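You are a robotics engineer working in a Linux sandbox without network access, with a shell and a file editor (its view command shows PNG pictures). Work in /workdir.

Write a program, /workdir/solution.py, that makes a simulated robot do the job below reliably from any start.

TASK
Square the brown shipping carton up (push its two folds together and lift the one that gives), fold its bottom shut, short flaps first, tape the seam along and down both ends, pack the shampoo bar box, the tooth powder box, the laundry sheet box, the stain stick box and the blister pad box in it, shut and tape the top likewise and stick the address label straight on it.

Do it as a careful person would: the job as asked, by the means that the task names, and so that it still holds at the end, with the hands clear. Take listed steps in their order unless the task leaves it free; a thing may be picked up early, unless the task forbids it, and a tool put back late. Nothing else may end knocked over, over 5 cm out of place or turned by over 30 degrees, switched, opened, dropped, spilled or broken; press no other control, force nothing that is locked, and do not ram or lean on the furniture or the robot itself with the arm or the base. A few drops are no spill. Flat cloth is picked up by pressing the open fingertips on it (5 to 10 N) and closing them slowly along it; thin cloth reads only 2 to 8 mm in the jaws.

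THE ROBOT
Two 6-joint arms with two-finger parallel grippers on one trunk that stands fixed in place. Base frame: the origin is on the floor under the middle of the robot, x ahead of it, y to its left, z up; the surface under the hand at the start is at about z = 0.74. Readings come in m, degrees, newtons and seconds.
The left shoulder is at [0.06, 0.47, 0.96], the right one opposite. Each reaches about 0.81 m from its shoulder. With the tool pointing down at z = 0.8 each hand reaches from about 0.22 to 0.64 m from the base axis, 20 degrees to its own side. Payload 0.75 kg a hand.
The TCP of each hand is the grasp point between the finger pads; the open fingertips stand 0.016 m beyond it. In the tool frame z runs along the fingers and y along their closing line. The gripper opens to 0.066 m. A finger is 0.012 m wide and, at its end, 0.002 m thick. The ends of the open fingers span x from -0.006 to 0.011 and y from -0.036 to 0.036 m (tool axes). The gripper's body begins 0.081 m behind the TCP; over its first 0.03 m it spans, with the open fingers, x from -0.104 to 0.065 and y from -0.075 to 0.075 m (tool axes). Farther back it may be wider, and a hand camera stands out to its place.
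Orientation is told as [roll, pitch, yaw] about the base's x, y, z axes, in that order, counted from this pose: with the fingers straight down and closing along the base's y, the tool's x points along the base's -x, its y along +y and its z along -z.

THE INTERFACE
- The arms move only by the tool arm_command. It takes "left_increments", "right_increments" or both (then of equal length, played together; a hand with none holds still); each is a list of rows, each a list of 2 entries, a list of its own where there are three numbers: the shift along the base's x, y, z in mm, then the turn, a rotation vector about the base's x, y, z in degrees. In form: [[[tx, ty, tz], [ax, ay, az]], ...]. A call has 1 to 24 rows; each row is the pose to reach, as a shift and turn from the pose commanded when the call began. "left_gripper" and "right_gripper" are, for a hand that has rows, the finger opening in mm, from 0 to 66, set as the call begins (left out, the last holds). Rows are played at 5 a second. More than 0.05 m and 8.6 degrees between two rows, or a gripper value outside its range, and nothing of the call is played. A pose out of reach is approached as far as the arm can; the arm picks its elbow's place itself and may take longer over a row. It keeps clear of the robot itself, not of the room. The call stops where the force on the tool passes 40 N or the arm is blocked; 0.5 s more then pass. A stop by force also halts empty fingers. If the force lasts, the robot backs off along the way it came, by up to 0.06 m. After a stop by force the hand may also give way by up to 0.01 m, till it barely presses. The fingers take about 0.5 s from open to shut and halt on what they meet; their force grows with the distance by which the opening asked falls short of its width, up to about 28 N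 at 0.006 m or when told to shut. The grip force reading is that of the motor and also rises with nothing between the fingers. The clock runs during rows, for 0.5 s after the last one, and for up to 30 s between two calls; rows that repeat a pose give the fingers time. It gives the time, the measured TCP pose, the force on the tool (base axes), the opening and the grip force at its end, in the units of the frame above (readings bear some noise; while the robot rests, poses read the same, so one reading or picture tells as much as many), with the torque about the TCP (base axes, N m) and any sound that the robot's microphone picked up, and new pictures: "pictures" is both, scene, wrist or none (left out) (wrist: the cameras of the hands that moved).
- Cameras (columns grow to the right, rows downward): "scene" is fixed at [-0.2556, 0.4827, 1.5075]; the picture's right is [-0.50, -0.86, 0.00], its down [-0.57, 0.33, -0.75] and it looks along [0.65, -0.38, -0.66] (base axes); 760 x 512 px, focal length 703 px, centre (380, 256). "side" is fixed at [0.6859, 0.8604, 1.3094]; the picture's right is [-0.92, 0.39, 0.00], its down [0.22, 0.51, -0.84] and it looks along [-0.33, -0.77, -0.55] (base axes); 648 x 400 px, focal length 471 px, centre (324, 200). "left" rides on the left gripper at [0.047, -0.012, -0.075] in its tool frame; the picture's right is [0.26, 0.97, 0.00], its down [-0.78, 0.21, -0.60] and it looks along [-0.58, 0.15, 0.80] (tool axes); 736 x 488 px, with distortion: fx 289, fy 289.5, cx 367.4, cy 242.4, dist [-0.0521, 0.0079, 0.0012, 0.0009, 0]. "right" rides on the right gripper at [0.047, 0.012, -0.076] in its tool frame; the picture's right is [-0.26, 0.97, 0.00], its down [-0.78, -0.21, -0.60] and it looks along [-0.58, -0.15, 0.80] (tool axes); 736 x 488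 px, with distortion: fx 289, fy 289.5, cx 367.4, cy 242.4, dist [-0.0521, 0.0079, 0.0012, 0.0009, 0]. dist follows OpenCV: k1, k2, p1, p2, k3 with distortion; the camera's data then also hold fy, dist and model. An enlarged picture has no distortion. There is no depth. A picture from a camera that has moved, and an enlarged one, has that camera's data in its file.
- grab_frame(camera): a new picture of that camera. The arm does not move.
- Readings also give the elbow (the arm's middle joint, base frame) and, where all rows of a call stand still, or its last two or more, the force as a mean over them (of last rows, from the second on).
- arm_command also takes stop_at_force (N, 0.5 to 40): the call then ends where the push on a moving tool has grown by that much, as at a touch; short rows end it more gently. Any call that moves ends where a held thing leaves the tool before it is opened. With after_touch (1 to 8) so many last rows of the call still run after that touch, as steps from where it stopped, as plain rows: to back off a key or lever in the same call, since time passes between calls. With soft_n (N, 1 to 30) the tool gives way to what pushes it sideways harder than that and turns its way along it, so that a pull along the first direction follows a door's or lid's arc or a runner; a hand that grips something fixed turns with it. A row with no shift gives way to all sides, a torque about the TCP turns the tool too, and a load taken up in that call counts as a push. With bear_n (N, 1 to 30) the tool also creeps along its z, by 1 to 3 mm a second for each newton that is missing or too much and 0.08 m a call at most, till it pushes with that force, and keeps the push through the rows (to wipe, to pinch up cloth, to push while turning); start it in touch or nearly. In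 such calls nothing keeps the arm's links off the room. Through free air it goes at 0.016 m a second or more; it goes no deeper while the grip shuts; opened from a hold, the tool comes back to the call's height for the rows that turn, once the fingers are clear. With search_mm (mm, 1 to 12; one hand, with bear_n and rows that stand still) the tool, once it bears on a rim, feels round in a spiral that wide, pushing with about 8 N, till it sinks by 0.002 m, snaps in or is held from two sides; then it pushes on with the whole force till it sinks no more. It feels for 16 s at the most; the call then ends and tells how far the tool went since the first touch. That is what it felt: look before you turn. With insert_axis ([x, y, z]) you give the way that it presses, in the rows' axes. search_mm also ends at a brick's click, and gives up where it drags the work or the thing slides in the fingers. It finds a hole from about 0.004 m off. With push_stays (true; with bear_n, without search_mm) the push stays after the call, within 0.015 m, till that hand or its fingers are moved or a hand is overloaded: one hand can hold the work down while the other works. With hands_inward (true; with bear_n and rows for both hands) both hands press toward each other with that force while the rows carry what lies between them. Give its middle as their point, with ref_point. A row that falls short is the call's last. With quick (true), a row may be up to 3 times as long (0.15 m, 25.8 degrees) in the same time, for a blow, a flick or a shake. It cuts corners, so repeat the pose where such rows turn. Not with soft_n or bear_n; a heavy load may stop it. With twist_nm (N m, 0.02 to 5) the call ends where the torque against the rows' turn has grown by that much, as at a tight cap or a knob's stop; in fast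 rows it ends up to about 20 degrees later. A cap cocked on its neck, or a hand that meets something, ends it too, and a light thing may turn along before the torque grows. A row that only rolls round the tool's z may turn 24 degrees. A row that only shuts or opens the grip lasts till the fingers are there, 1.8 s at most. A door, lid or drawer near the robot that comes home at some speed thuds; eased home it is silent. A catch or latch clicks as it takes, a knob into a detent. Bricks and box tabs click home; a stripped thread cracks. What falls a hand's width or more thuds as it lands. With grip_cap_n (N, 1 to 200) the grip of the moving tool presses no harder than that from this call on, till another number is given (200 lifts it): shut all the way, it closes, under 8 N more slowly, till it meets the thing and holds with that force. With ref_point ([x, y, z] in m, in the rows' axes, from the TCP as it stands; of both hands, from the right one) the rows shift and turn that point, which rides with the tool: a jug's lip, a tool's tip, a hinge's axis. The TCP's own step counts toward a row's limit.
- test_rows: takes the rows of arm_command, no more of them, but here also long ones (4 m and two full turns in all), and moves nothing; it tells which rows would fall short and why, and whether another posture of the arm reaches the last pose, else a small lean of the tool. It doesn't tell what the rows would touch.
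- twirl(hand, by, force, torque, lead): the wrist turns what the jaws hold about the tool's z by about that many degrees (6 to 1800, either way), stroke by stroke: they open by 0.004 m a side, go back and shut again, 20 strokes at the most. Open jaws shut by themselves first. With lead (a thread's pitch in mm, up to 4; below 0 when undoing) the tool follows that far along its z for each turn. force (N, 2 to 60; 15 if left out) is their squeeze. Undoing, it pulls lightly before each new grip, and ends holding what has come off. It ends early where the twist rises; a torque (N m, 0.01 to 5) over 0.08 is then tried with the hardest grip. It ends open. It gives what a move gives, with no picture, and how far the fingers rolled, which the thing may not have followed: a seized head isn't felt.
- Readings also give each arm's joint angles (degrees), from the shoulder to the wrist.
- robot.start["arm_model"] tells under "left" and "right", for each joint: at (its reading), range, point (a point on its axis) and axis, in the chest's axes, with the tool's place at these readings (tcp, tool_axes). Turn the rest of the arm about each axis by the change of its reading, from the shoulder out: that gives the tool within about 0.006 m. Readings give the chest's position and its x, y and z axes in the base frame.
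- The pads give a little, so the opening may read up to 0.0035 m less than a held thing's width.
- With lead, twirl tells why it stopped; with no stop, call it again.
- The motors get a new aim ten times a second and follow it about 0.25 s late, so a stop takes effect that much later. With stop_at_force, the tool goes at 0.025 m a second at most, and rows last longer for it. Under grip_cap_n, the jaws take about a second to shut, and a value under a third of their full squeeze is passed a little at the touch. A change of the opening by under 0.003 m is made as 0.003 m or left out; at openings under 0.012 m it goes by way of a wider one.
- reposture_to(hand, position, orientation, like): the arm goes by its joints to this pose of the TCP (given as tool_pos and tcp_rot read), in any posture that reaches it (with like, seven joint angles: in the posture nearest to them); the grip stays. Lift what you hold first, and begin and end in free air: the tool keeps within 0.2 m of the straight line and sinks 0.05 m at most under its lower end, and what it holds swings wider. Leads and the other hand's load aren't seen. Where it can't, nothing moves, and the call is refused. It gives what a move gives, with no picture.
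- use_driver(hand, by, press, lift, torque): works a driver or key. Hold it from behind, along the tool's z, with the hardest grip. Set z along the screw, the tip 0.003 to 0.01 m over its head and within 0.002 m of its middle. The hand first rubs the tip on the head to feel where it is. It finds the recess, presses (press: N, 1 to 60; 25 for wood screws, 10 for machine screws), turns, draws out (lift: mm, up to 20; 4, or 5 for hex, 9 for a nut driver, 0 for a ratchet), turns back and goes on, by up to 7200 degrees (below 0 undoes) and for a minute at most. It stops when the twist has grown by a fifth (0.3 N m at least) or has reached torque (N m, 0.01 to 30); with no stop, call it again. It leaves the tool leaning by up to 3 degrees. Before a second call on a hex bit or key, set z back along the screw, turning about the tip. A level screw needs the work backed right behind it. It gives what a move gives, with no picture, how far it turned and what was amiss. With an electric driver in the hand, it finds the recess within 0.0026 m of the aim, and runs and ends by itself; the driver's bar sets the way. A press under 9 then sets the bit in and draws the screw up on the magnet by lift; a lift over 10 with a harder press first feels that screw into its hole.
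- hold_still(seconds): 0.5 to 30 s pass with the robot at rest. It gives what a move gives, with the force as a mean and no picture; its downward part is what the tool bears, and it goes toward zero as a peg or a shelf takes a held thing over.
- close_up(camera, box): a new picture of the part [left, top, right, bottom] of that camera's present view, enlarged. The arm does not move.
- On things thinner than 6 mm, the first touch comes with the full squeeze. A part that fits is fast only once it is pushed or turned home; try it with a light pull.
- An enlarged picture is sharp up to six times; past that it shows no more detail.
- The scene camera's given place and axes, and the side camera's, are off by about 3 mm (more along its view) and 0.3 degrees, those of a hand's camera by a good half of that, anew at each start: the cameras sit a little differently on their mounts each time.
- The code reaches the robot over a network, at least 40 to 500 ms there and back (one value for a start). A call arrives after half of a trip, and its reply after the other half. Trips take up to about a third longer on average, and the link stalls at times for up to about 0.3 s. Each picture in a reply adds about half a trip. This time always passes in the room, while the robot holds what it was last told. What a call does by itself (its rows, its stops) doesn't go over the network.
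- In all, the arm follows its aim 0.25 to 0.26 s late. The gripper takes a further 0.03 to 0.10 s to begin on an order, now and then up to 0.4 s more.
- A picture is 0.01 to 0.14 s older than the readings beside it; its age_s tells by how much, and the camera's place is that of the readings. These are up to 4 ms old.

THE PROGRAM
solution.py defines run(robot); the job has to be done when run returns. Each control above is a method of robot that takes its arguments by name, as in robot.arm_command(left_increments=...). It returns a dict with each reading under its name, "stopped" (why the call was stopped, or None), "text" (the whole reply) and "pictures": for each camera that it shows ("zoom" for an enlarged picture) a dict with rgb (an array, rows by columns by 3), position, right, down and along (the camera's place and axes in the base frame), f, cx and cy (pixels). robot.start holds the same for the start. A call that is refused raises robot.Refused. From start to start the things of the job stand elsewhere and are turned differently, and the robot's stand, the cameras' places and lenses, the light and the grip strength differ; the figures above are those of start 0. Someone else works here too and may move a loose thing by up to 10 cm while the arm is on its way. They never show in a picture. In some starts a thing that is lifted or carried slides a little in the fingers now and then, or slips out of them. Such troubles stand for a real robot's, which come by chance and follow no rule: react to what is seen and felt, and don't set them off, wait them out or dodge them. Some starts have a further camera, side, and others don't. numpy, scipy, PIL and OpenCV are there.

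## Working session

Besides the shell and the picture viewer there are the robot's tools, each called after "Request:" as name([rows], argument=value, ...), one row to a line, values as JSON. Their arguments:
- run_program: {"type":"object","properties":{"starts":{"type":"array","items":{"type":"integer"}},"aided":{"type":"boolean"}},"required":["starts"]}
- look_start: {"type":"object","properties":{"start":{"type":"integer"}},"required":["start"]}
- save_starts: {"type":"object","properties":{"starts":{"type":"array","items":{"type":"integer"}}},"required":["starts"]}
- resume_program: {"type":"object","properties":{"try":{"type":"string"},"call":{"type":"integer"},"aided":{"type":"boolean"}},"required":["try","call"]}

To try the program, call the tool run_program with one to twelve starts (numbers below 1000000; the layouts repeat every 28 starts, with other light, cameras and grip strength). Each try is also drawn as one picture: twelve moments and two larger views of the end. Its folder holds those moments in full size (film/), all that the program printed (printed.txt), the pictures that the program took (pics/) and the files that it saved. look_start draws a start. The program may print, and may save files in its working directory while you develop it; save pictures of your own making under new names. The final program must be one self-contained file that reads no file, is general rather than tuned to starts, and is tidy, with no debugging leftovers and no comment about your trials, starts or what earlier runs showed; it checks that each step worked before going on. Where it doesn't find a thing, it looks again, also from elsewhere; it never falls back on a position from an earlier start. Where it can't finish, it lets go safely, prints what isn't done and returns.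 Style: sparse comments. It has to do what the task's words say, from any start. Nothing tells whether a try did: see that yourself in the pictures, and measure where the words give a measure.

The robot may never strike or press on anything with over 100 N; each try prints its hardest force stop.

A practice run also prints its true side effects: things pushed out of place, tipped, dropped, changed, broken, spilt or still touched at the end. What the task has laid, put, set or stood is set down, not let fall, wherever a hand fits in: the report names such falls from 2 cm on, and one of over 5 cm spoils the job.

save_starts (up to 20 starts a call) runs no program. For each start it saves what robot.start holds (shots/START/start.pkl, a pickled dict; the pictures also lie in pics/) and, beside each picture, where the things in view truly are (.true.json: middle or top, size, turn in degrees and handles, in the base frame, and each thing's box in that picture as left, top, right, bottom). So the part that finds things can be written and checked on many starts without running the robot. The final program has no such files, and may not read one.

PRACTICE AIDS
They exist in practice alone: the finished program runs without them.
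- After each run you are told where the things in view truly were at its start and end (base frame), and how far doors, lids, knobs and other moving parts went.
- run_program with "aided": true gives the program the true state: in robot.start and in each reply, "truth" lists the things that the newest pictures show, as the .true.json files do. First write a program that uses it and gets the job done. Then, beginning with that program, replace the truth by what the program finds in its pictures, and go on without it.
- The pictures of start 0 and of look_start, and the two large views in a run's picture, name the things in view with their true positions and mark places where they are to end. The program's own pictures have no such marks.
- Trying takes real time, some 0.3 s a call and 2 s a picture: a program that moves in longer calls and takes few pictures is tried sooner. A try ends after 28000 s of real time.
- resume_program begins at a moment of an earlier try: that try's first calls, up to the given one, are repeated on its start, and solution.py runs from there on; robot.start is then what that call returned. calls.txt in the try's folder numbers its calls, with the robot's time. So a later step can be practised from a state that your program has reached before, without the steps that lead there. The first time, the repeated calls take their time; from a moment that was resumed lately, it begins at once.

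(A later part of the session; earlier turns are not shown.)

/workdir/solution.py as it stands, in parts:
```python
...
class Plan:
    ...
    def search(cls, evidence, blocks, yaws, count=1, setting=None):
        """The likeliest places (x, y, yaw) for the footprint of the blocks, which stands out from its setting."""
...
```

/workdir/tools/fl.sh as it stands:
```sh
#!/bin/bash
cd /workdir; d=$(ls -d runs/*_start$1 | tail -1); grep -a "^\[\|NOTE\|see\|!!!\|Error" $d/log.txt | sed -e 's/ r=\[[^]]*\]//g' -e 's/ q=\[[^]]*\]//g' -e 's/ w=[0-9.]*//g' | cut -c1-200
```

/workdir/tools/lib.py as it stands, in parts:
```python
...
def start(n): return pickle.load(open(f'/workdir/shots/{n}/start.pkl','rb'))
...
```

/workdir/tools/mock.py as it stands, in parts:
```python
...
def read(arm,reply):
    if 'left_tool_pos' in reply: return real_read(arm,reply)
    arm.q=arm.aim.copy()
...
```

Request:
resume_program(try="083_start47", call=209, aided=true)

```text
start 47: the program ran to its end; ended at 480 s after 72 calls; force stops 0; side effects: none; picture: runs/086_start47/film.png
truly, at the start (base frame, m): brown shipping carton middle [0.498, 0.195, 0.742], turned -87.0 degrees; shampoo bar box middle [0.444, 0.383, 0.757], turned -67.0 degrees; brown shipping carton inside top [0.453, 0.193, 0.828], turned -87.0 degrees; tooth powder box middle [0.46, 0.587, 0.758], turned -41.0 degrees; laundry sheet box middle [0.705, 0.459, 0.755], turned 101.0 degrees; stain stick box middle [0.706, 0.176, 0.756], turned -135.0 degrees; blister pad box middle [0.592, 0.396, 0.753], turned -60.0 degrees; address label middle [0.536, -0.395, 0.815], turned -77.0 degrees; brown shipping carton left bottom flap middle [0.406, 0.226, 0.749], turned to 0.0 degrees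 (shut 90.0, open 0.0); brown shipping carton back bottom flap middle [0.412, 0.021, 0.752], turned to 0.0 degrees (shut 90.0, open 0.0); brown shipping carton left wall middle [0.496, 0.23, 0.749], turned to 2.0 degrees (shut 90.0, open 0.0); brown shipping carton front bottom flap middle [0.404, 0.19, 0.742], turned to 0.0 degrees (shut 90.0, open 0.0); brown shipping carton left top flap middle [0.586, 0.234, 0.749], turned to 0.0 degrees (shut 90.0, open 0.0); brown shipping carton back wall middle [0.506, 0.025, 0.752], turned to 178.0 degrees (shut 90.0, open 0.0); brown shipping carton front top flap middle [0.591, 0.2, 0.742], turned to 0.0 degrees (shut 90.0, open 0.0); brown shipping carton back top flap middle [0.6, 0.03, 0.752], turned to 0.0 degrees (shut 90.0, open 0.0)
truly, at the end (base frame, m): brown shipping carton middle [0.377, 0.02, 0.876], turned -90.0 degrees; shampoo bar box middle [0.444, 0.383, 0.757], turned -67.0 degrees; brown shipping carton inside top [0.463, 0.021, 0.921], turned -90.0 degrees; tooth powder box middle [0.46, 0.587, 0.758], turned -41.0 degrees; laundry sheet box middle [0.642, 0.461, 0.755], turned 101.0 degrees; stain stick box middle [0.565, 0.659, 0.756], turned 176.0 degrees; blister pad box middle [0.514, 0.479, 0.753], turned -180.0 degrees; address label middle [0.536, -0.395, 0.815], turned -77.0 degrees; red tape gun middle [0.649, -0.169, 0.769], turned 13.0 degrees; brown shipping carton right wall middle [0.464, -0.101, 0.876], turned to 89.9 degrees (shut 90.0, open 0.0); brown shipping carton right top flap middle [0.464, -0.101, 0.787], turned to -0.0 degrees (shut 90.0, open 0.0); brown shipping carton right bottom flap middle [0.464, -0.058, 0.925], turned to 87.5 degrees (shut 90.0, open 0.0); label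 feeder middle [0.561, -0.389, 0.777], turned -77.0 degrees; brown shipping carton back wall middle [0.55, 0.022, 0.876], turned to 90.1 degrees (shut 90.0, open 0.0); brown shipping carton back top flap middle [0.55, 0.022, 0.783], turned to 0.8 degrees (shut 90.0, open 0.0); brown shipping carton back bottom flap middle [0.516, 0.021, 0.954], turned to 52.3 degrees (shut 90.0, open 0.0)
truly, parts that move: brown shipping carton left bottom flap turns from 90 (shut) to 0 (open) degrees: 0 at the start, 0 to 108.3 on the way, 87.5 at the end; brown shipping carton back bottom flap turns from 90 (shut) to 0 (open) degrees: 0 at the start, -9 to 90.3 on the way, 52.3 at the end; brown shipping carton left wall turns from 90 (shut) to 0 (open) degrees: 2 at the start, 2 to 135 on the way, 89.9 at the end; brown shipping carton front bottom flap turns from 90 (shut) to 0 (open) degrees: 0 at the start, -1.2 to 90.3 on the way, 52.3 at the end; brown shipping carton left top flap turns from 90 (shut) to 0 (open) degrees: 0 at the start, 0 to 0.4 on the way, 0.3 at the end; brown shipping carton back wall turns from 90 (shut) to 0 (open) degrees: 178 at the start, 45 to 178 on the way, 90.1 at the end; brown shipping carton front top flap turns from 90 (shut) to 0 (open) degrees: 0 at the start, -0.1 to 5 on the way, 1.8 at the end; brown shipping carton back top flap turns from 90 (shut) to 0 (open) degrees: 0 at the start, -2.1 to 4.6 on the way, 0.8 at the end
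```

Request:
resume_program(try="083_start37", call=276, aided=true)

```text
start 37: the program ran to its end; ended at 537 s after 59 calls; force stops 0; side effects: none; picture: runs/087_start37/film.png
truly, at the start (base frame, m): brown shipping carton middle [0.447, 0.091, 0.742], turned -94.0 degrees; shampoo bar box middle [0.374, 0.376, 0.757], turned -178.0 degrees; brown shipping carton inside top [0.402, 0.095, 0.828], turned -94.0 degrees; tooth powder box middle [0.51, 0.356, 0.758], turned -23.0 degrees; laundry sheet box middle [0.598, 0.466, 0.755], turned 5.0 degrees; stain stick box middle [0.545, 0.561, 0.756], turned -170.0 degrees; blister pad box middle [0.732, 0.308, 0.753], turned -6.0 degrees; address label middle [0.538, -0.456, 0.815], turned -97.0 degrees; brown shipping carton back bottom flap middle [0.34, -0.071, 0.752], turned to 0.0 degrees (shut 90.0, open 0.0); brown shipping carton front bottom flap middle [0.353, 0.098, 0.742], turned to 0.0 degrees (shut 90.0, open 0.0); brown shipping carton back wall middle [0.434, -0.078, 0.752], turned to 178.0 degrees (shut 90.0, open 0.0); brown shipping carton left bottom flap middle [0.36, 0.133, 0.749], turned to 0.0 degrees (shut 90.0, open 0.0); brown shipping carton left wall middle [0.449, 0.126, 0.749], turned to 2.0 degrees (shut 90.0, open 0.0); brown shipping carton back top flap middle [0.527, -0.085, 0.752], turned to 0.0 degrees (shut 90.0, open 0.0); brown shipping carton front top flap middle [0.54, 0.084, 0.742], turned to 0.0 degrees (shut 90.0, open 0.0); brown shipping carton left top flap middle [0.539, 0.119, 0.749], turned to 0.0 degrees (shut 90.0, open 0.0)
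truly, at the end (base frame, m): brown shipping carton middle [0.291, 0.108, 0.876], turned -82.0 degrees; shampoo bar box middle [0.374, 0.376, 0.757], turned -178.0 degrees; brown shipping carton inside top [0.376, 0.12, 0.921], turned -82.0 degrees; tooth powder box middle [0.51, 0.356, 0.758], turned -23.0 degrees; laundry sheet box middle [0.598, 0.466, 0.755], turned 5.0 degrees; stain stick box middle [0.545, 0.561, 0.756], turned -170.0 degrees; blister pad box middle [0.444, 0.624, 0.753], turned 46.0 degrees; address label middle [0.538, -0.457, 0.815], turned -97.0 degrees; red tape gun middle [0.571, -0.252, 0.769], turned 7.0 degrees; brown shipping carton left bottom flap middle [0.366, 0.198, 0.925], turned to 87.5 degrees (shut 90.0, open 0.0); label feeder middle [0.563, -0.46, 0.777], turned -97.0 degrees; brown shipping carton left wall middle [0.36, 0.241, 0.876], turned to 89.9 degrees (shut 90.0, open 0.0); brown shipping carton back bottom flap middle [0.429, 0.127, 0.954], turned to 52.1 degrees (shut 90.0, open 0.0); brown shipping carton front bottom flap middle [0.324, 0.113, 0.953], turned to 52.2 degrees (shut 90.0, open 0.0); brown shipping carton back wall middle [0.463, 0.132, 0.877], turned to 90.1 degrees (shut 90.0, open 0.0); brown shipping carton right wall middle [0.393, -0.001, 0.877], turned to 89.9 degrees (shut 90.0, open 0.0)
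truly, parts that move: brown shipping carton back bottom flap turns from 90 (shut) to 0 (open) degrees: 0 at the start, -9.4 to 90.3 on the way, 52.1 at the end; brown shipping carton front bottom flap turns from 90 (shut) to 0 (open) degrees: 0 at the start, -1.5 to 90.3 on the way, 52.2 at the end; brown shipping carton back wall turns from 90 (shut) to 0 (open) degrees: 178 at the start, 45 to 178 on the way, 90.1 at the end; brown shipping carton left bottom flap turns from 90 (shut) to 0 (open) degrees: 0 at the start, 0 to 106.4 on the way, 87.5 at the end; brown shipping carton left wall turns from 90 (shut) to 0 (open) degrees: 2 at the start, 2 to 135 on the way, 89.9 at the end; brown shipping carton back top flap turns from 90 (shut) to 0 (open) degrees: 0 at the start, -1.2 to 1.5 on the way, 1.1 at the end; brown shipping carton front top flap turns from 90 (shut) to 0 (open) degrees: 0 at the start, 0 to 3.9 on the way, 1.2 at the end; brown shipping carton left top flap turns from 90 (shut) to 0 (open) degrees: 0 at the start, 0 to 0.2 on the way, 0.2 at the end
```

```bash
cd /workdir; for s in 47 37; do tools/fl.sh $s | grep -a "drag_gun\|see find_gun\|!!!\|put_gun:14\|Error" | sed 's/# f=.*//' | cut -c1-150; done
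```

```text
!!!! [211] drop 0 : dropped on purpose
  see find_gun [487, -276, 789]/55 err [8.6, -5.0, -1.0]/-2.1  3.7s
  see find_gun [487, -276, 789]/55 err [8.0, -4.7, -1.0]/-1.8  3.7s
[238] drag_gun:10  | r [514 -250 917] d=[-0.9 -0.0 1.3] F=[-9 -4 -1] 
[239] drag_gun:11  | r [516 -250 872] d=[0.7 -0.2 1.5] F=[0 1 3] 
[240] drag_gun:12  | r [518 -247 869] d=[3.3 3.0 13.0] F=[4 2 22] 
[241] drag_gun:13  | r [568 -292 849] d=[-3.2 -0.3 -6.2] F=[-12 -4 0] 
[242] drag_gun:14  | r [571 -292 924] d=[-0.2 -0.7 -2.2] F=[4 2 -3] 
  see find_gun [505, -295, 769]/28 err [4.8, -1.7, 0.0]/-1.1  4.5s
[251] drag_gun:10  | r [527 -294 870] d=[-1.6 0.2 -0.0] F=[-9 -4 -1] 
[252] drag_gun:11  | r [527 -293 824] d=[-1.2 0.7 -0.8] F=[0 1 3] 
[253] drag_gun:12  | r [529 -293 817] d=[0.4 0.8 6.7] F=[-4 -2 20] 
[254] drag_gun:13  | r [513 -263 817] d=[4.9 -8.8 6.8] F=[-4 -6 8] 
[255] drag_gun:14  | r [506 -251 880] d=[-2.5 2.9 -0.0] F=[3 2 -4] 
  see find_gun [491, -264, 769]/29 err [4.4, -2.6, 0.0]/-1.3  3.6s
[281] put_gun:14  | r [577 -201 862] d=[2.7 0.9 2.1] F=[1 1 -5] 
!!!! [278] drop 0 : dropped on purpose
  see find_gun [417, -117, 789]/-29 err [-0.5, -4.4, -1.0]/0.5  3.2s
  see find_gun [417, -117, 789]/-29 err [0.3, -4.1, -1.0]/0.6  3.9s
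[305] drag_gun:10  | r [453 -138 917] d=[1.6 -0.8 1.6] F=[-8 -6 -1] 
[306] drag_gun:11  | r [454 -138 872] d=[1.7 -0.1 1.5] F=[-1 0 3] 
[307] drag_gun:12  | r [456 -136 868] d=[3.8 1.8 12.6] F=[-1 1 20] 
[308] drag_gun:13  | r [421 -200 859] d=[2.4 -0.6 3.4] F=[1 0 2] 
[309] drag_gun:14  | r [421 -199 927] d=[2.6 0.4 1.4] F=[1 2 -4] 
  see find_gun [393, -168, 769]/-31 err [-1.6, -3.3, 0.0]/-0.6  3.8s
[335] put_gun:14  | r [493 -281 862] d=[1.5 2.0 0.7] F=[1 1 -6] 
```

```bash
cd /workdir; python tools/wrap.py; rm -rf old/src_088; cp -r src old/src_088; cat > final.sh <<'EOF'
#!/bin/bash
cd /workdir; python3 - <<'PY'
import glob
open('solution.py', 'w').write('\n\n\n'.join(open(f).read().strip('\n') for f in sorted(glob.glob('src/*.py'))) + '\n')
PY
python3 -m py_compile solution.py; wc -l solution.py
EOF
chmod +x final.sh; ./final.sh; grep -n "open(\|log(\|print(\|truth\|pickle\|grip_handle\|STROKE" solution.py; python -m pyflakes solution.py 2>&1 | head; awk 'length>128' solution.py | wc -l; grep -n "#" solution.py | cut -c1-200; OMP_NUM_THREADS=1 python tools/mock.py 19 | cut -c1-300
```

```text
2267 solution.py
327:    """The colour class by log(red / green) and log(blue / green), counted from the bare table's."""
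384:        return np.log(cv2.GaussianBlur(self.rgb.astype(np.float32), (0, 0), 0.6) + 4)
388:        f = self.logs - np.log(self.table + 4).astype(np.float32)
407:    if np.sum(f[:, 1] > np.log(254)) > 0.1 * np.sum(f[:, 1] > 4.5):
1213:def footprint(box):
1290:                gap = min(b.distance(footprint(there)).min() for b in taken)
1291:                if gap > 0.018 and (relay or Plan.read(self.bare, footprint(Block(there.pose, box.size + 0.03))).mean() > 0.9):
1340:                      if other != name and lane.distance(footprint(self.boxes[other])).min() < 0.03 * (not far)]
1420:                     if min(zone.distance(footprint(box)).min() for zone in self.zones) < 0.004 or not self.handy(name, box)]
2262:                print(f"Gave up: {why}. Not done:", "; ".join(what for what, _ in steps[k:]))
python3.13: No module named pyflakes
0
704:# On its side as it belongs, on the other side, on its back, and upright.
933:        # The shadow at its foot is brown too, so those edges count little.
1033:# Poses from which the hands' cameras have the table in view past the fingers.
1128:        fell, self.gun_fell = self.gun_fell, True  # If it doesn't show, it is next looked for as fallen.
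1184:# In the order of packing: the hand's pitches and shifts on the box, the carton's end that it goes to, and its lean there.
1343:            if self.flat:  # The lower finger goes ahead of the box and must not push the flat carton off the table.
1366:# The left hand's dip, the right fingertip's rise and the push, taken in turn till the carton opens.
1465:        # The left fingertip has to meet the lower of the two layers, or it holds the upper one down.
1502:        # The left fingertip would jam on the table, so it rises with the wall.
1601:        aside = np.interp(tube.corner, (76, 86), (0.016, 0))  # Pushed nearer to its sharp corners, a skew tube squares up.
1684:# Lifted, the gun turns about the fingertips till it hangs nearly in line with the fingers.
1752:                    # On a stretched arm the joints' friction reads as a great force.
1823:            # It goes back where it lay, give or take a finger's width for room.
1918:        if bare[6]:  # A gap on the wall is mended from below up over the edge, which leaves out no height.
== 19 place [43, 3] berth [46, 6] l:bl pull:la 65 pull:st 98 l:st drag[-4, -6]/-2 h32 h37 | calls 538 t 876 cpu 25
    fold_short:10r limit 0; shut_long:5l limit 1; shut_long:6l limit 1; shove:20r limit 1
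```

```bash
cd /workdir; cat src/j_square.py src/m_turn.py
```

```text
# The left hand's dip, the right fingertip's rise and the push, taken in turn till the carton opens.
SQUARING = (71, 0, 14), (66, -0.001, 16), (75, 0.0007, 16), (69, -0.0017, 15)


class Folds:
    """The lying carton's two folds. The left hand stops the heel, the right hooks the toe, which swings up."""

    JAWS = 0.022

    def __init__(self, flat):
        self.yaw, self.way = flat.yaw, flat.R[:, 0]
        self.heel, self.toe = flat @ vec(-(LONG + SHORT) / 2, 0, 0.0041), flat @ vec((LONG + SHORT) / 2, 0, 0.002)

    def arc(self, angle):
        return SHORT * (sincos(angle)[1] * self.way + sincos(angle)[0] * Z)

    def stop(self, along=0.0, up=0.0, dip=66):
        return tip_at(self.heel + along * self.way + up * Z, hand(self.yaw, dip, 180), 0.0075)

    def hook(self, angle, along=0.0, up=0.0, dip=76):
        spot = self.toe + self.arc(angle) - self.arc(2) + along * self.way + up * Z
        return tip_at(spot, hand(self.yaw + 180, dip, 90), y=-self.JAWS / 2)

    def squeeze(self, force, down):
        return {"left": force * self.way - down * Z, "right": -force * self.way}


class Squaring(Handling):
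    def choose_place(self):
        """The work place, where the carton can turn clear of the gun, and where the flat carton should lie for squaring."""
        edge, gun = self.edge.p[0], [b.at(self.gun) for b in GUN_HULL]
        x = max(0.37, edge + np.clip(0.46 - edge, 0.102, 0.122))
        y = next((y for y in np.arange(max(x - 0.41, 0) / 2, 0.1, 0.01)
                  if min(b.distance(vec(x, y, GUN_LEVEL)) for b in gun) > 0.168), 0.1)
        self.place = level(x, y, TABLE, -90)
        spots = [level(x, y, TABLE, -90) for y in np.arange(0, 0.16, 0.005)]
        self.berth = next((spot for spot in spots if self.lies_well(spot.moved((0.01, -0.012, 0)))), spots[-1])

    def lies_well(self, flat):
        rim = np.vstack([grid([0.2], np.linspace(-HALF, HALF, 9), [0.02]), grid([0.235], (-0.03, 0, 0.03), [0.02])])
        clear = min(b.at(self.gun).distance(flat @ rim).min() for b in GUN_HULL) > 0.008
        near = abs(flat.p[0] - self.place.p[0]) < 0.035 and -0.03 < flat.p[1] < self.place.p[1] + 0.1
        return clear and near and abs(wrap(flat.yaw + 90)) < 9

    def make_room(self):
        """Put aside the boxes that are in the carton's way or that the left hand can't take as they lie."""
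        self.choose_place()
        for _ in range(12):
            if self.zones:
                self.find_boxes()
            end = self.flat if self.lies_well(self.flat) else self.berth
            self.zones = [FLAT.at(self.flat.blend(end, s)) for s in (0, 0.25, 0.5, 0.75, 1)]
            self.zones += [Block((-0.22, 0, 0), (0.05, 0.09, 0.1)).at(end), Block((0, 0, 0), (0.33, 0.33, 0.1)).at(self.place)]
            amiss = [name for name, box in self.boxes.items()
                     if min(zone.distance(footprint(box)).min() for zone in self.zones) < 0.004 or not self.handy(name, box)]
            if not self.put_aside(amiss):
                return

    def drag(self, flat, goal):
        """Press a fingertip of each hand on the flat carton and slide it toward the goal."""
        end = flat.blend(goal, 50 / max(50, flat.gap(goal)[1]))
        pressing = lambda arm, p: tip_at(p, hand(heading(p - arm.chain.shoulder), 77), 0.0075)
        spots = grid(np.linspace(-0.175, 0.175, 11), np.linspace(-0.105, 0.105, 7), [0.008])
        ends = np.array([flat @ spots, flat.blend(end, 0.5) @ spots, end @ spots])
        inland = np.minimum(500 * (ends[..., 0].min(0) - max(self.edge.p[0] + 0.01, 0.27)), 20)
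        ease = [np.minimum([arm.ease([pressing(arm, p) for p in way]) for way in ends.swapaxes(0, 1)], inland)
                - 30 * np.abs(spots[:, 1]) for arm in self.arms.values()]
        apart = (ends[:, :, None, 1] - ends[:, None, :, 1]).min(0)
        worth = np.minimum(np.minimum.outer(*ease), 200 * (apart - 0.15)) + 10 * apart
        chosen = spots[list(np.unravel_index(worth.argmax(), worth.shape))]
        at = lambda s, up=0.0: [pressing(arm, flat.blend(end, s) @ p + up * Z) for arm, p in zip(self.arms.values(), chosen)]
        self.touch_with((0.0075, 0, 0.016))
        self.swing(*at(0, 0.08), grip=each(0))
        self.move(*at(0, 0.012), speed=0.1)
        self.settle(self.left, self.right, within=0.002)
        self.feel(self.left, self.right, first=0.012, reach=0.027)
        chosen[:, 2] = [arm.tip[2] - TABLE for arm in self.arms.values()]
        pulls = {name: 2 * unit(end @ p - flat @ p) - 5 * Z for name, p in zip(HANDS, chosen)}
        self.move(*at(0), push=pulls)
        self.both([at(s) for s in np.linspace(0, 1, 7)[1:]], speed=0.06)
        self.move(push=each(0))
        self.move(*at(1, 0.06))
        self.flat = end

    def slide_flat(self):
        for _ in range(5):
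            if self.lies_well(self.see_flat()) or np.all(np.array(self.flat.gap(self.berth)) < (0.008, 3)):
                return
            self.drag(self.flat, self.berth)
        raise Trouble("the flat carton can't be slid to the work place")

    def apart(self, folds):
        return (self.right.tip - self.left.tip) @ folds.way

    def prise(self, folds):
        """Push the folds together and lift the toe till the carton opens. Gives the fingertips' distance while it is shut."""
        left, right = self.left, self.right
        self.feel(left, right, first=0.012, reach=0.03)
        folds.heel[2], folds.toe[2] = left.tip[2], right.tip[2] + 0.0066
        # The left fingertip has to meet the lower of the two layers, or it holds the upper one down.
        for dip, rise, force in islice(self.squaring, 3):
            low = 0.01 * (sincos(dip)[1] - sincos(66)[1])
            self.move(folds.stop(-0.012, low + 0.0015, dip), folds.hook(2, 0.006, rise), speed=0.04)
            self.settle(right, within=0.0012, tries=3)
            self.move([folds.stop(-0.007, low, dip), folds.stop(0, low, dip)], folds.hook(2, 0, rise), speed=0.02)
            self.move(push=folds.squeeze(7, 2))
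            span = self.apart(folds)
            if span < LONG + SHORT - 0.008:
                raise Trouble("a finger missed the fold")
            self.move(right=folds.hook(10), speed=0.04, push=folds.squeeze(force, 2))
            if self.apart(folds) > span - 0.012:
                self.move(folds.stop(0, 0.0005), [folds.hook(21), folds.hook(31)], speed=0.05, push=folds.squeeze(6.5, 1))
            if self.apart(folds) < span - 0.035 or right.tip[2] < folds.toe[2] + 0.05:
                raise Trouble("a finger slipped off the fold")
            if self.apart(folds) < span - 0.017:
                return span
            self.move(right=[folds.hook(15), folds.hook(2, 0, 0.002)], speed=0.06, push=folds.squeeze(2, 0))
            self.move(push=each(0))
        raise Trouble("the carton did not open")

    def catch(self, folds, ajar):
        """Take the folds of a carton that stands ajar. Gives the fingertips' distance, were it shut."""
        self.feel(self.left, first=0.012, reach=0.03)
        folds.heel[2] = self.left.tip[2]
        self.move(folds.stop(-0.01, 0.002), folds.hook(ajar - 2, 0.008), speed=0.04)
        self.move(folds.stop(0, 0.002), folds.hook(ajar - 2), speed=0.02)
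        self.move(push=folds.squeeze(5, 0))
        self.move(right=[folds.hook(t) for t in np.linspace(ajar, max(ajar, 31), 3)], speed=0.05)
        return LONG + SHORT

    def raise_wall(self, folds, span, first, over=137):
        """Swing the toe up while the carton slides along, and bend the corners well past square so that they stay open."""
        left, right, e = self.left, self.right, folds.way
        shift = ((left.tip - folds.heel) @ e) * e
        folds.heel, folds.toe = folds.heel + shift, folds.toe + shift
        slid = lambda angle: min(0.13, (folds.arc(first) - folds.arc(angle)) @ e)
        # The left fingertip would jam on the table, so it rises with the wall.
        lifted = lambda angle: np.interp(angle, [31, 50, 84], [0.002, 0.004, 0.006])
        self.move(folds.stop(0, lifted(first)), push={"left": 6.5 * e})
        for angles, force in ((np.linspace(first, first + 14, 4), 4), (np.linspace(first + 14, 84, 7), 3)):
            diagonal = unit(folds.toe + folds.arc(angles[-1]) - folds.arc(2) - folds.heel)
            self.move([folds.stop(slid(t), lifted(t), np.interp(t, [50, 84], [66, 58])) for t in angles[1:]],
                      [folds.hook(t, slid(t), 0, np.interp(t, [31, 84], [76, 70])) for t in angles[1:]],
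                      speed=0.07, push={"left": force * e, "right": -force * diagonal})
        angle = np.degrees(np.arccos(np.clip((SHORT + self.apart(folds) - span) / SHORT, -1, 1)))
        self.move(push={"right": -2 * e})
        self.feel(right, first=0.003, reach=0.015)
        pivot = right.tip - folds.arc(angle) - 0.006 * Z
        folds.toe = pivot + folds.arc(2)
        self.move(right=folds.hook(angle, dip=70), speed=0.03)
        self.move(left.goal.moved(0.003 * Z - 0.02 * e), speed=0.04, push={"left": 0})
        self.move(left.goal.moved(-0.22 * left.goal.R[:, 2]))
        bent = lambda t, slack=0.0: folds.hook(t, dip=np.interp(t, [100, over], [70, 62])).moved(slack * folds.arc(t))
        self.move(right=[bent(t) for t in np.linspace(angle, over, 13)[1:]], speed=0.06)
        self.move(right=[bent(t, (over - t) / 500) for t in np.linspace(over, 95, 7)[1:]], speed=0.06, push={"right": 0})
        self.move(right=[right.goal.moved(0.03 * (Z + e)), right.goal.moved(0.08 * Z + 0.06 * e)])
        self.see_carton(Carton(Pose(pivot - 0.1 * e, rot(Z, folds.yaw) @ rot(X, 90)), 73), skew=15)

    def square(self):
        """Open the carton, which is flat or has been left ajar by an earlier attempt."""
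        ajar = self.carton.corner if self.carton and self.carton.corner > 9 else 2
        if ajar > 60:
            return
        if ajar > 2:
            self.flat = level(*self.carton.opened(0).pose.p[:2], TABLE, self.carton.yaw)
        else:
            self.carton = None
            self.slide_flat()
        folds = Folds(self.flat)
        self.touch_with((0.0075, 0, 0.016), (0.0025, -folds.JAWS / 2, 0.016))
        self.swing(folds.stop(-0.012, 0.09), folds.hook(ajar, 0.006, 0.09), grip={"left": 60, "right": 1000 * folds.JAWS})
        self.move(folds.stop(-0.012, 0.012), folds.hook(ajar, 0.006, 0.018), speed=0.1)
        self.settle(self.left, self.right, within=0.002)
        seen = ajar == 2 and find_flat(self.look(self.flat.p, 0.3))
        if seen and norm(seen.p - self.flat.p) > 0.015:
            raise Trouble("the flat carton has been moved")
        self.carton = Carton(self.flat @ Pose((0, 0, CARD), rot(X, 90)), 0).opened(30)
        self.raise_wall(folds, self.catch(folds, ajar) if ajar > 2 else self.prise(folds), max(ajar, 31))
        if self.carton.corner < 60:
            raise Trouble("the carton springs shut")

    def stand(self):
        """Pinch the lying tube by its upper flap, hang it up and set it on its far flaps."""
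        arm, tube, self.flat = self.right, self.carton, None
        if tube.standing:
            return
        upright = Carton(self.place, tube.corner).resting()
        pinches = [Pose((along, CARD / 2, FLAP - 0.016), rot(Y, lean) @ aim(-Z, -Y))
                   for along, lean in ((0, 30), (0, 40), (0.015, 45), (0.03, 50))]
        pinch = next((p for p in pinches if arm.ease([upright.flap(BACK, 0) @ p]) > 3), pinches[-1])
        held = lambda carton, bend: carton.flap(BACK, -bend) @ pinch
        start, back = held(tube, 18), 0.05 * tube.pose.R[:, 2]
        arm.point = vec(0, 0, 0)
        self.swing(right=start.moved(back + 0.11 * Z), grip={"right": 55})
        self.move(right=[start.moved(back - 0.016 * Z), start.moved(-0.016 * Z)], speed=0.12)
        self.move(right=start, grip={"right": 0}, speed=0.03, rest=3)
        self.carton = upright
        leg = upright.hinge(FRONT, -1) @ (FLAP * Z)
        tilted = lambda angle, bend: held(upright, bend).turned(upright.pose.R[:, 0], angle, leg)
        arch = [(start.blend(tilted(22, 16).moved(0.015 * Z), s), np.sin(np.pi * s)) for s in np.linspace(0.02, 1, 16)]
        paths = [[pose.moved(0.05 * bulge ** 0.5 * Z).turned(Z, -twist * bulge) for pose, bulge in arch]
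                 for twist in (0, 7, 14, 21)]
        path = max(paths, key=lambda path: min(arm.ease(path), 10))
        self.move(right=[start.moved(0.02 * Z)] + path, speed=0.12, turn=25)
        self.move(right=[tilted(22, 16), tilted(11, 8), tilted(0, 0).moved(-0.001 * Z)], speed=0.06)
        self.move(grip={"right": 40}, rest=2)
        self.move(right=arm.goal.moved(0.04 * Z - 0.05 * Y))
        self.see_carton(upright, skew=8)
def round_corners(pose, corner, dip, out=0.0, up=0.0):
    """Each hand's jaws astride one of two opposite upright edges."""
    way = pose.R @ unit(np.sign(corner))
    return [tip_at(pose @ (side * corner) + side * (out - 0.011) * way + (HALF_LONG - 0.018 + up) * Z,
                   aim(toward(-50 * side, dip), -side * np.cross(Z, way))) for side in (1, -1)]


class Turning(Taping):
    def shove(self, turn=0.0):
        """Bring the carton to the work place, caught by two opposite edges, and turn it half round if `turn` is -180."""
        goal = self.place.yaw + turn
        for _ in range(6):
            start = self.carton.pose
            todo, shift = wrap(goal - start.yaw + 100) - 100, (self.place.p - start.p) * (1, 1, 0)
            if abs(todo) < 7 and norm(shift) < 0.025:
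                self.carton = self.carton.but(pose=start.turned(Z, -turn), upper=np.roll(self.carton.upper, 2 * bool(turn)))
                return
            todo += np.clip(todo / 2, -5, 5)
            corners = grid((-1, 1), (-1, 1), [0]) * (LONG / 2 + CARD, SHORT / 2 + CARD, 0)
            bearings = np.array([heading(start.R @ c) for c in corners])
            turns = np.clip(bearings + todo, 35, 150) - bearings
            k = np.argmin(np.abs(turns - todo) + 1e3 * (np.abs(bearings - 95) > 62) + 0.01 * np.abs(bearings - 90))
            pose = lambda s: start.turned(Z, s * turns[k]).moved(s * shift)
            ways = lambda dip: zip(*[round_corners(pose(s), corners[k], dip, 0.012, 0.04) for s in (0, 1)])
            reached = lambda dip: all(arm.ease(way) > 3 for arm, way in zip(self.arms.values(), ways(dip)))
            dip = next(filter(reached, (77, 73, 69, 65)), 61)
            at = lambda s, **where: round_corners(pose(s), corners[k], dip, **where)
            self.touch_with((0.0025, 0, 0.016))
            self.swing(*at(0, out=0.012, up=0.05), grip=each(56))
            self.both([at(0, out=0.012), at(0)], speed=0.06)
            self.carton = self.carton.but(pose=pose(0.5))
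            self.both([at(s) for s in np.linspace(0, 1, 9)[1:]], speed=0.08)
            self.both([at(1, out=0.012), at(1, out=0.012, up=0.05)], speed=0.1)
            self.see_carton(self.carton.but(pose=pose(0.95)))
        raise Trouble("the carton can't be turned")

    def roll_over(self, end, result, spot, dip):
        """Squeeze the carton's ends and roll it on by a quarter turn. Fingertips grip only when nearly square to the card."""
        carton, start = self.carton, self.carton.pose

        def at(pose, out=0.0, up=0.0):
            half = LONG / 2 + CARD + out
            grips = [tip_at(vec(side * half, 0.049, spot), hand(90 + 90 * side, dip, 180)) for side in (-1, 1)]
            return [(pose @ grip).moved(up * Z) for grip in grips]

        aloft = lambda s: carton.but(pose=start.blend(end, s)).resting().pose.moved(0.022 * Z)
        squeeze = lambda pose, force: {"left": force * pose.R[:, 0], "right": -force * pose.R[:, 0]}
        self.touch_with((0.0025, 0, 0.016))
        self.swing(*at(start, 0.025, 0.03), grip=each(42))
        self.move(*at(start, 0.015))
        self.settle(self.left, self.right)
        self.move(*at(start), speed=0.03)
        self.move(push=squeeze(start, 8))
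        self.carton = result
        self.both([at(aloft(0))], speed=0.04)
        self.both([at(aloft(s)) for s in np.linspace(0, 1, 10)[1:]], speed=0.08, turn=30, push=squeeze(end, 8))
        self.both([at(end)], speed=0.03)
        self.move(push=each(0))
        self.both([at(end, 0.018), at(end, 0.025, 0.03)], speed=0.08)
        self.see_carton()

    def lay_over(self):
        if self.carton.standing:
            lying = self.carton.but(pose=self.place.moved(-0.03 * X).turned(-Y, 90)).resting()
            self.roll_over(lying.pose, lying, 0.028, 6)

    def set_upright(self):
        if not self.carton.standing:
            self.place = level(max(0.38, self.edge.p[0] + 0.07), max(0.02, self.place.p[1]), TABLE, -90)
            upright = Carton(self.place, lower=SHUT).resting()
            self.roll_over(upright.pose.turned(-Y, 180), upright, -0.058, -11)
```

```bash
cd /workdir; cp solution.py old/solution_088.py; python - <<'EOF'
import random, os, re
used = {int(re.search(r'start(\d+)', d).group(1)) for d in os.listdir('runs')} | {int(x) for x in os.listdir('shots')}
r = random.SystemRandom(); out = []
while len(out) < 12:
    n = r.randrange(1000, 1000000)
    if n not in used and n % 28 not in [m % 28 for m in out]: out.append(n)
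print(out, [n % 28 for n in out])
EOF
```

```text
[572910, 850061, 81922, 491573, 209472, 462892, 594065, 469785, 813687, 852255, 546936, 470780] [2, 9, 22, 5, 4, 24, 17, 1, 7, 19, 12, 16]
```

Request:
run_program(starts=[572910,850061,81922,491573,209472,462892,594065,469785,813687,852255,546936,470780])

```text
start 572910: the program ran to its end; ended at 1436 s after 711 calls; force stops 0; side effects: none; picture: runs/088_start572910/film.png
truly, at the start (base frame, m): brown shipping carton middle [0.353, 0.095, 0.742], turned -91.0 degrees; shampoo bar box middle [0.27, 0.51, 0.757], turned 117.0 degrees; brown shipping carton inside top [0.308, 0.095, 0.828], turned -91.0 degrees; tooth powder box middle [0.446, 0.499, 0.758], turned -16.0 degrees; laundry sheet box middle [0.392, 0.304, 0.755], turned -119.0 degrees; stain stick box middle [0.576, 0.132, 0.756], turned -32.0 degrees; blister pad box middle [0.544, 0.397, 0.753], turned -84.0 degrees; address label middle [0.475, -0.442, 0.815], turned -114.0 degrees; brown shipping carton back bottom flap middle [0.256, -0.073, 0.752], turned to 0.0 degrees (shut 90.0, open 0.0); brown shipping carton back wall middle [0.349, -0.075, 0.752], turned to 178.0 degrees (shut 90.0, open 0.0); brown shipping carton front bottom flap middle [0.259, 0.097, 0.742], turned to 0.0 degrees (shut 90.0, open 0.0); brown shipping carton left bottom flap middle [0.264, 0.132, 0.749], turned to 0.0 degrees (shut 90.0, open 0.0); brown shipping carton back top flap middle [0.443, -0.077, 0.752], turned to 0.0 degrees (shut 90.0, open 0.0); brown shipping carton left wall middle [0.354, 0.13, 0.749], turned to 2.0 degrees (shut 90.0, open 0.0); brown shipping carton front top flap middle [0.447, 0.093, 0.742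], turned to 0.0 degrees (shut 90.0, open 0.0); brown shipping carton left top flap middle [0.443, 0.128, 0.749], turned to 0.0 degrees (shut 90.0, open 0.0)
truly, at the end (base frame, m): brown shipping carton middle [0.464, 0.025, 0.792], turned -86.0 degrees; laundry sheet box middle [0.372, 0.023, 0.795], turned -63.0 degrees; address label middle [0.332, 0.023, 0.845], turned 5.0 degrees; red tape gun middle [0.398, -0.268, 0.769], turned 9.0 degrees; brown shipping carton right top flap middle [0.383, -0.058, 0.839], turned to 89.9 degrees (shut 90.0, open 0.0); brown shipping carton right wall middle [0.385, -0.102, 0.792], turned to 90.8 degrees (shut 90.0, open 0.0); brown shipping carton left top flap middle [0.371, 0.098, 0.839], turned to 89.9 degrees (shut 90.0, open 0.0); brown shipping carton left wall middle [0.368, 0.142, 0.792], turned to 90.8 degrees (shut 90.0, open 0.0); brown shipping carton back top flap middle [0.333, 0.018, 0.843], turned to 90.2 degrees (shut 90.0, open 0.0); brown shipping carton front top flap middle [0.421, 0.022, 0.843], turned to 90.2 degrees (shut 90.0, open 0.0); brown shipping carton back wall middle [0.29, 0.015, 0.792], turned to 89.2 degrees (shut 90.0, open 0.0); label feeder middle [0.499, -0.453, 0.777], turned -114.0 degrees; brown shipping carton back bottom flap middle [0.333, 0.018, 0.742], turned to 90.0 degrees (shut 90.0, open 0.0)
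truly, parts that move: brown shipping carton back bottom flap turns from 90 (shut) to 0 (open) degrees: 0 at the start, -9.7 to 90.3 on the way, 90 at the end; brown shipping carton back wall turns from 90 (shut) to 0 (open) degrees: 178 at the start, 45 to 178 on the way, 89.2 at the end; brown shipping carton front bottom flap turns from 90 (shut) to 0 (open) degrees: 0 at the start, -1.6 to 90.3 on the way, 90 at the end; brown shipping carton left bottom flap turns from 90 (shut) to 0 (open) degrees: 0 at the start, 0 to 109 on the way, 89.7 at the end; brown shipping carton back top flap turns from 90 (shut) to 0 (open) degrees: 0 at the start, 0 to 90.3 on the way, 90.2 at the end; brown shipping carton left wall turns from 90 (shut) to 0 (open) degrees: 2 at the start, 2 to 135 on the way, 90.8 at the end; brown shipping carton front top flap turns from 90 (shut) to 0 (open) degrees: 0 at the start, -1.3 to 90.3 on the way, 90.2 at the end; brown shipping carton left top flap turns from 90 (shut) to 0 (open) degrees: 0 at the start, 0 to 108 on the way, 89.9 at the end

start 850061: the program ran to its end; ended at 1281 s after 700 calls; force stops 0; side effects: none; picture: runs/088_start850061/film.png
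truly, at the start (base frame, m): brown shipping carton middle [0.447, 0.091, 0.742], turned -94.0 degrees; shampoo bar box middle [0.374, 0.376, 0.757], turned -178.0 degrees; brown shipping carton inside top [0.402, 0.095, 0.828], turned -94.0 degrees; tooth powder box middle [0.51, 0.356, 0.758], turned -23.0 degrees; laundry sheet box middle [0.598, 0.466, 0.755], turned 5.0 degrees; stain stick box middle [0.545, 0.561, 0.756], turned -170.0 degrees; blister pad box middle [0.732, 0.308, 0.753], turned -6.0 degrees; address label middle [0.538, -0.456, 0.815], turned -97.0 degrees; brown shipping carton back bottom flap middle [0.34, -0.071, 0.752], turned to 0.0 degrees (shut 90.0, open 0.0); brown shipping carton right bottom flap middle [0.341, -0.106, 0.745], turned to -0.0 degrees (shut 90.0, open 0.0); brown shipping carton front bottom flap middle [0.353, 0.098, 0.742], turned to 0.0 degrees (shut 90.0, open 0.0); brown shipping carton left bottom flap middle [0.36, 0.133, 0.749], turned to 0.0 degrees (shut 90.0, open 0.0); brown shipping carton back wall middle [0.434, -0.078, 0.752], turned to 178.0 degrees (shut 90.0, open 0.0); brown shipping carton left wall middle [0.449, 0.126, 0.749], turned to 2.0 degrees (shut 90.0, open 0.0); brown shipping carton back top flap middle [0.527, -0.085, 0.752], turned to 0.0 degrees (shut 90.0, open 0.0); brown shipping carton front top flap middle [0.54, 0.084, 0.742], turned to 0.0 degrees (shut 90.0, open 0.0)
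truly, at the end (base frame, m): brown shipping carton middle [0.463, 0.025, 0.792], turned -92.0 degrees; shampoo bar box middle [0.344, 0.075, 0.764], turned 88.0 degrees; laundry sheet box middle [0.37, 0.027, 0.795], turned 111.0 degrees; address label middle [0.335, 0.032, 0.845], turned -1.0 degrees; brown shipping carton right top flap middle [0.374, -0.051, 0.839], turned to 89.9 degrees (shut 90.0, open 0.0); brown shipping carton right wall middle [0.373, -0.094, 0.792], turned to 89.9 degrees (shut 90.0, open 0.0); brown shipping carton left top flap middle [0.379, 0.106, 0.839], turned to 89.9 degrees (shut 90.0, open 0.0); brown shipping carton left wall middle [0.38, 0.15, 0.792], turned to 89.9 degrees (shut 90.0, open 0.0); brown shipping carton back top flap middle [0.333, 0.029, 0.843], turned to 90.2 degrees (shut 90.0, open 0.0); brown shipping carton front top flap middle [0.42, 0.026, 0.843], turned to 90.2 degrees (shut 90.0, open 0.0); brown shipping carton back wall middle [0.29, 0.03, 0.792], turned to 90.1 degrees (shut 90.0, open 0.0); red tape gun middle [0.571, -0.253, 0.769], turned 7.0 degrees; brown shipping carton back bottom flap middle [0.333, 0.029, 0.742], turned to 90.0 degrees (shut 90.0, open 0.0); label feeder middle [0.563, -0.46, 0.777], turned -97.0 degrees
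truly, parts that move: brown shipping carton back bottom flap turns from 90 (shut) to 0 (open) degrees: 0 at the start, -8.6 to 90.3 on the way, 90 at the end; brown shipping carton right bottom flap turns from 90 (shut) to 0 (open) degrees: -0 at the start, -0 to 109.1 on the way, 89.8 at the end; brown shipping carton front bottom flap turns from 90 (shut) to 0 (open) degrees: 0 at the start, -3.7 to 90.3 on the way, 90 at the end; brown shipping carton left bottom flap turns from 90 (shut) to 0 (open) degrees: 0 at the start, 0 to 105.5 on the way, 89.7 at the end; brown shipping carton back wall turns from 90 (shut) to 0 (open) degrees: 178 at the start, 45 to 178 on the way, 90.1 at the end; brown shipping carton left wall turns from 90 (shut) to 0 (open) degrees: 2 at the start, 2 to 92 on the way, 89.9 at the end; brown shipping carton back top flap turns from 90 (shut) to 0 (open) degrees: 0 at the start, -1.3 to 90.3 on the way, 90.2 at the end; brown shipping carton front top flap turns from 90 (shut) to 0 (open) degrees: 0 at the start, 0 to 90.3 on the way, 90.2 at the end

start 81922: the program ran to its end; ended at 1094 s after 694 calls; force stops 0; side effects: none; picture: runs/088_start81922/film.png
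truly, at the start (base frame, m): brown shipping carton middle [0.402, 0.041, 0.742], turned -86.0 degrees; shampoo bar box middle [0.338, 0.303, 0.757], turned 49.0 degrees; brown shipping carton inside top [0.358, 0.038, 0.828], turned -86.0 degrees; tooth powder box middle [0.333, 0.446, 0.758], turned 85.0 degrees; laundry sheet box middle [0.433, 0.28, 0.755], turned -88.0 degrees; stain stick box middle [0.668, 0.173, 0.756], turned 108.0 degrees; blister pad box middle [0.568, 0.31, 0.753], turned -175.0 degrees; address label middle [0.563, -0.48, 0.815], turned -90.0 degrees; brown shipping carton front bottom flap middle [0.309, 0.035, 0.742], turned to 0.0 degrees (shut 90.0, open 0.0); brown shipping carton left bottom flap middle [0.31, 0.07, 0.749], turned to 0.0 degrees (shut 90.0, open 0.0); brown shipping carton back bottom flap middle [0.319, -0.134, 0.752], turned to 0.0 degrees (shut 90.0, open 0.0); brown shipping carton left wall middle [0.4, 0.076, 0.749], turned to 2.0 degrees (shut 90.0, open 0.0); brown shipping carton back wall middle [0.413, -0.128, 0.752], turned to 178.0 degrees (shut 90.0, open 0.0); brown shipping carton left top flap middle [0.49, 0.082, 0.749], turned to 0.0 degrees (shut 90.0, open 0.0); brown shipping carton front top flap middle [0.496, 0.047, 0.742], turned to 0.0 degrees (shut 90.0, open 0.0); brown shipping carton back top flap middle [0.507, -0.123, 0.752], turned to 0.0 degrees (shut 90.0, open 0.0)
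truly, at the end (base frame, m): brown shipping carton middle [0.459, 0.021, 0.792], turned -87.0 degrees; laundry sheet box middle [0.365, 0.023, 0.795], turned -64.0 degrees; address label middle [0.33, 0.021, 0.845], turned 3.0 degrees; brown shipping carton right top flap middle [0.378, -0.059, 0.839], turned to 90.0 degrees (shut 90.0, open 0.0); brown shipping carton left top flap middle [0.367, 0.098, 0.839], turned to 90.0 degrees (shut 90.0, open 0.0); brown shipping carton right wall middle [0.378, -0.102, 0.792], turned to 92.0 degrees (shut 90.0, open 0.0); brown shipping carton left wall middle [0.366, 0.141, 0.792], turned to 92.0 degrees (shut 90.0, open 0.0); red tape gun middle [0.47, -0.34, 0.769], turned 10.0 degrees; brown shipping carton back top flap middle [0.328, 0.021, 0.843], turned to 90.2 degrees (shut 90.0, open 0.0); brown shipping carton front top flap middle [0.416, 0.019, 0.843], turned to 90.2 degrees (shut 90.0, open 0.0); brown shipping carton back wall middle [0.285, 0.018, 0.792], turned to 88.0 degrees (shut 90.0, open 0.0); brown shipping carton back bottom flap middle [0.328, 0.021, 0.742], turned to 90.0 degrees (shut 90.0, open 0.0); brown shipping carton front bottom flap middle [0.416, 0.019, 0.742], turned to 90.0 degrees (shut 90.0, open 0.0); label feeder middle [0.589, -0.48, 0.777], turned -90.0 degrees
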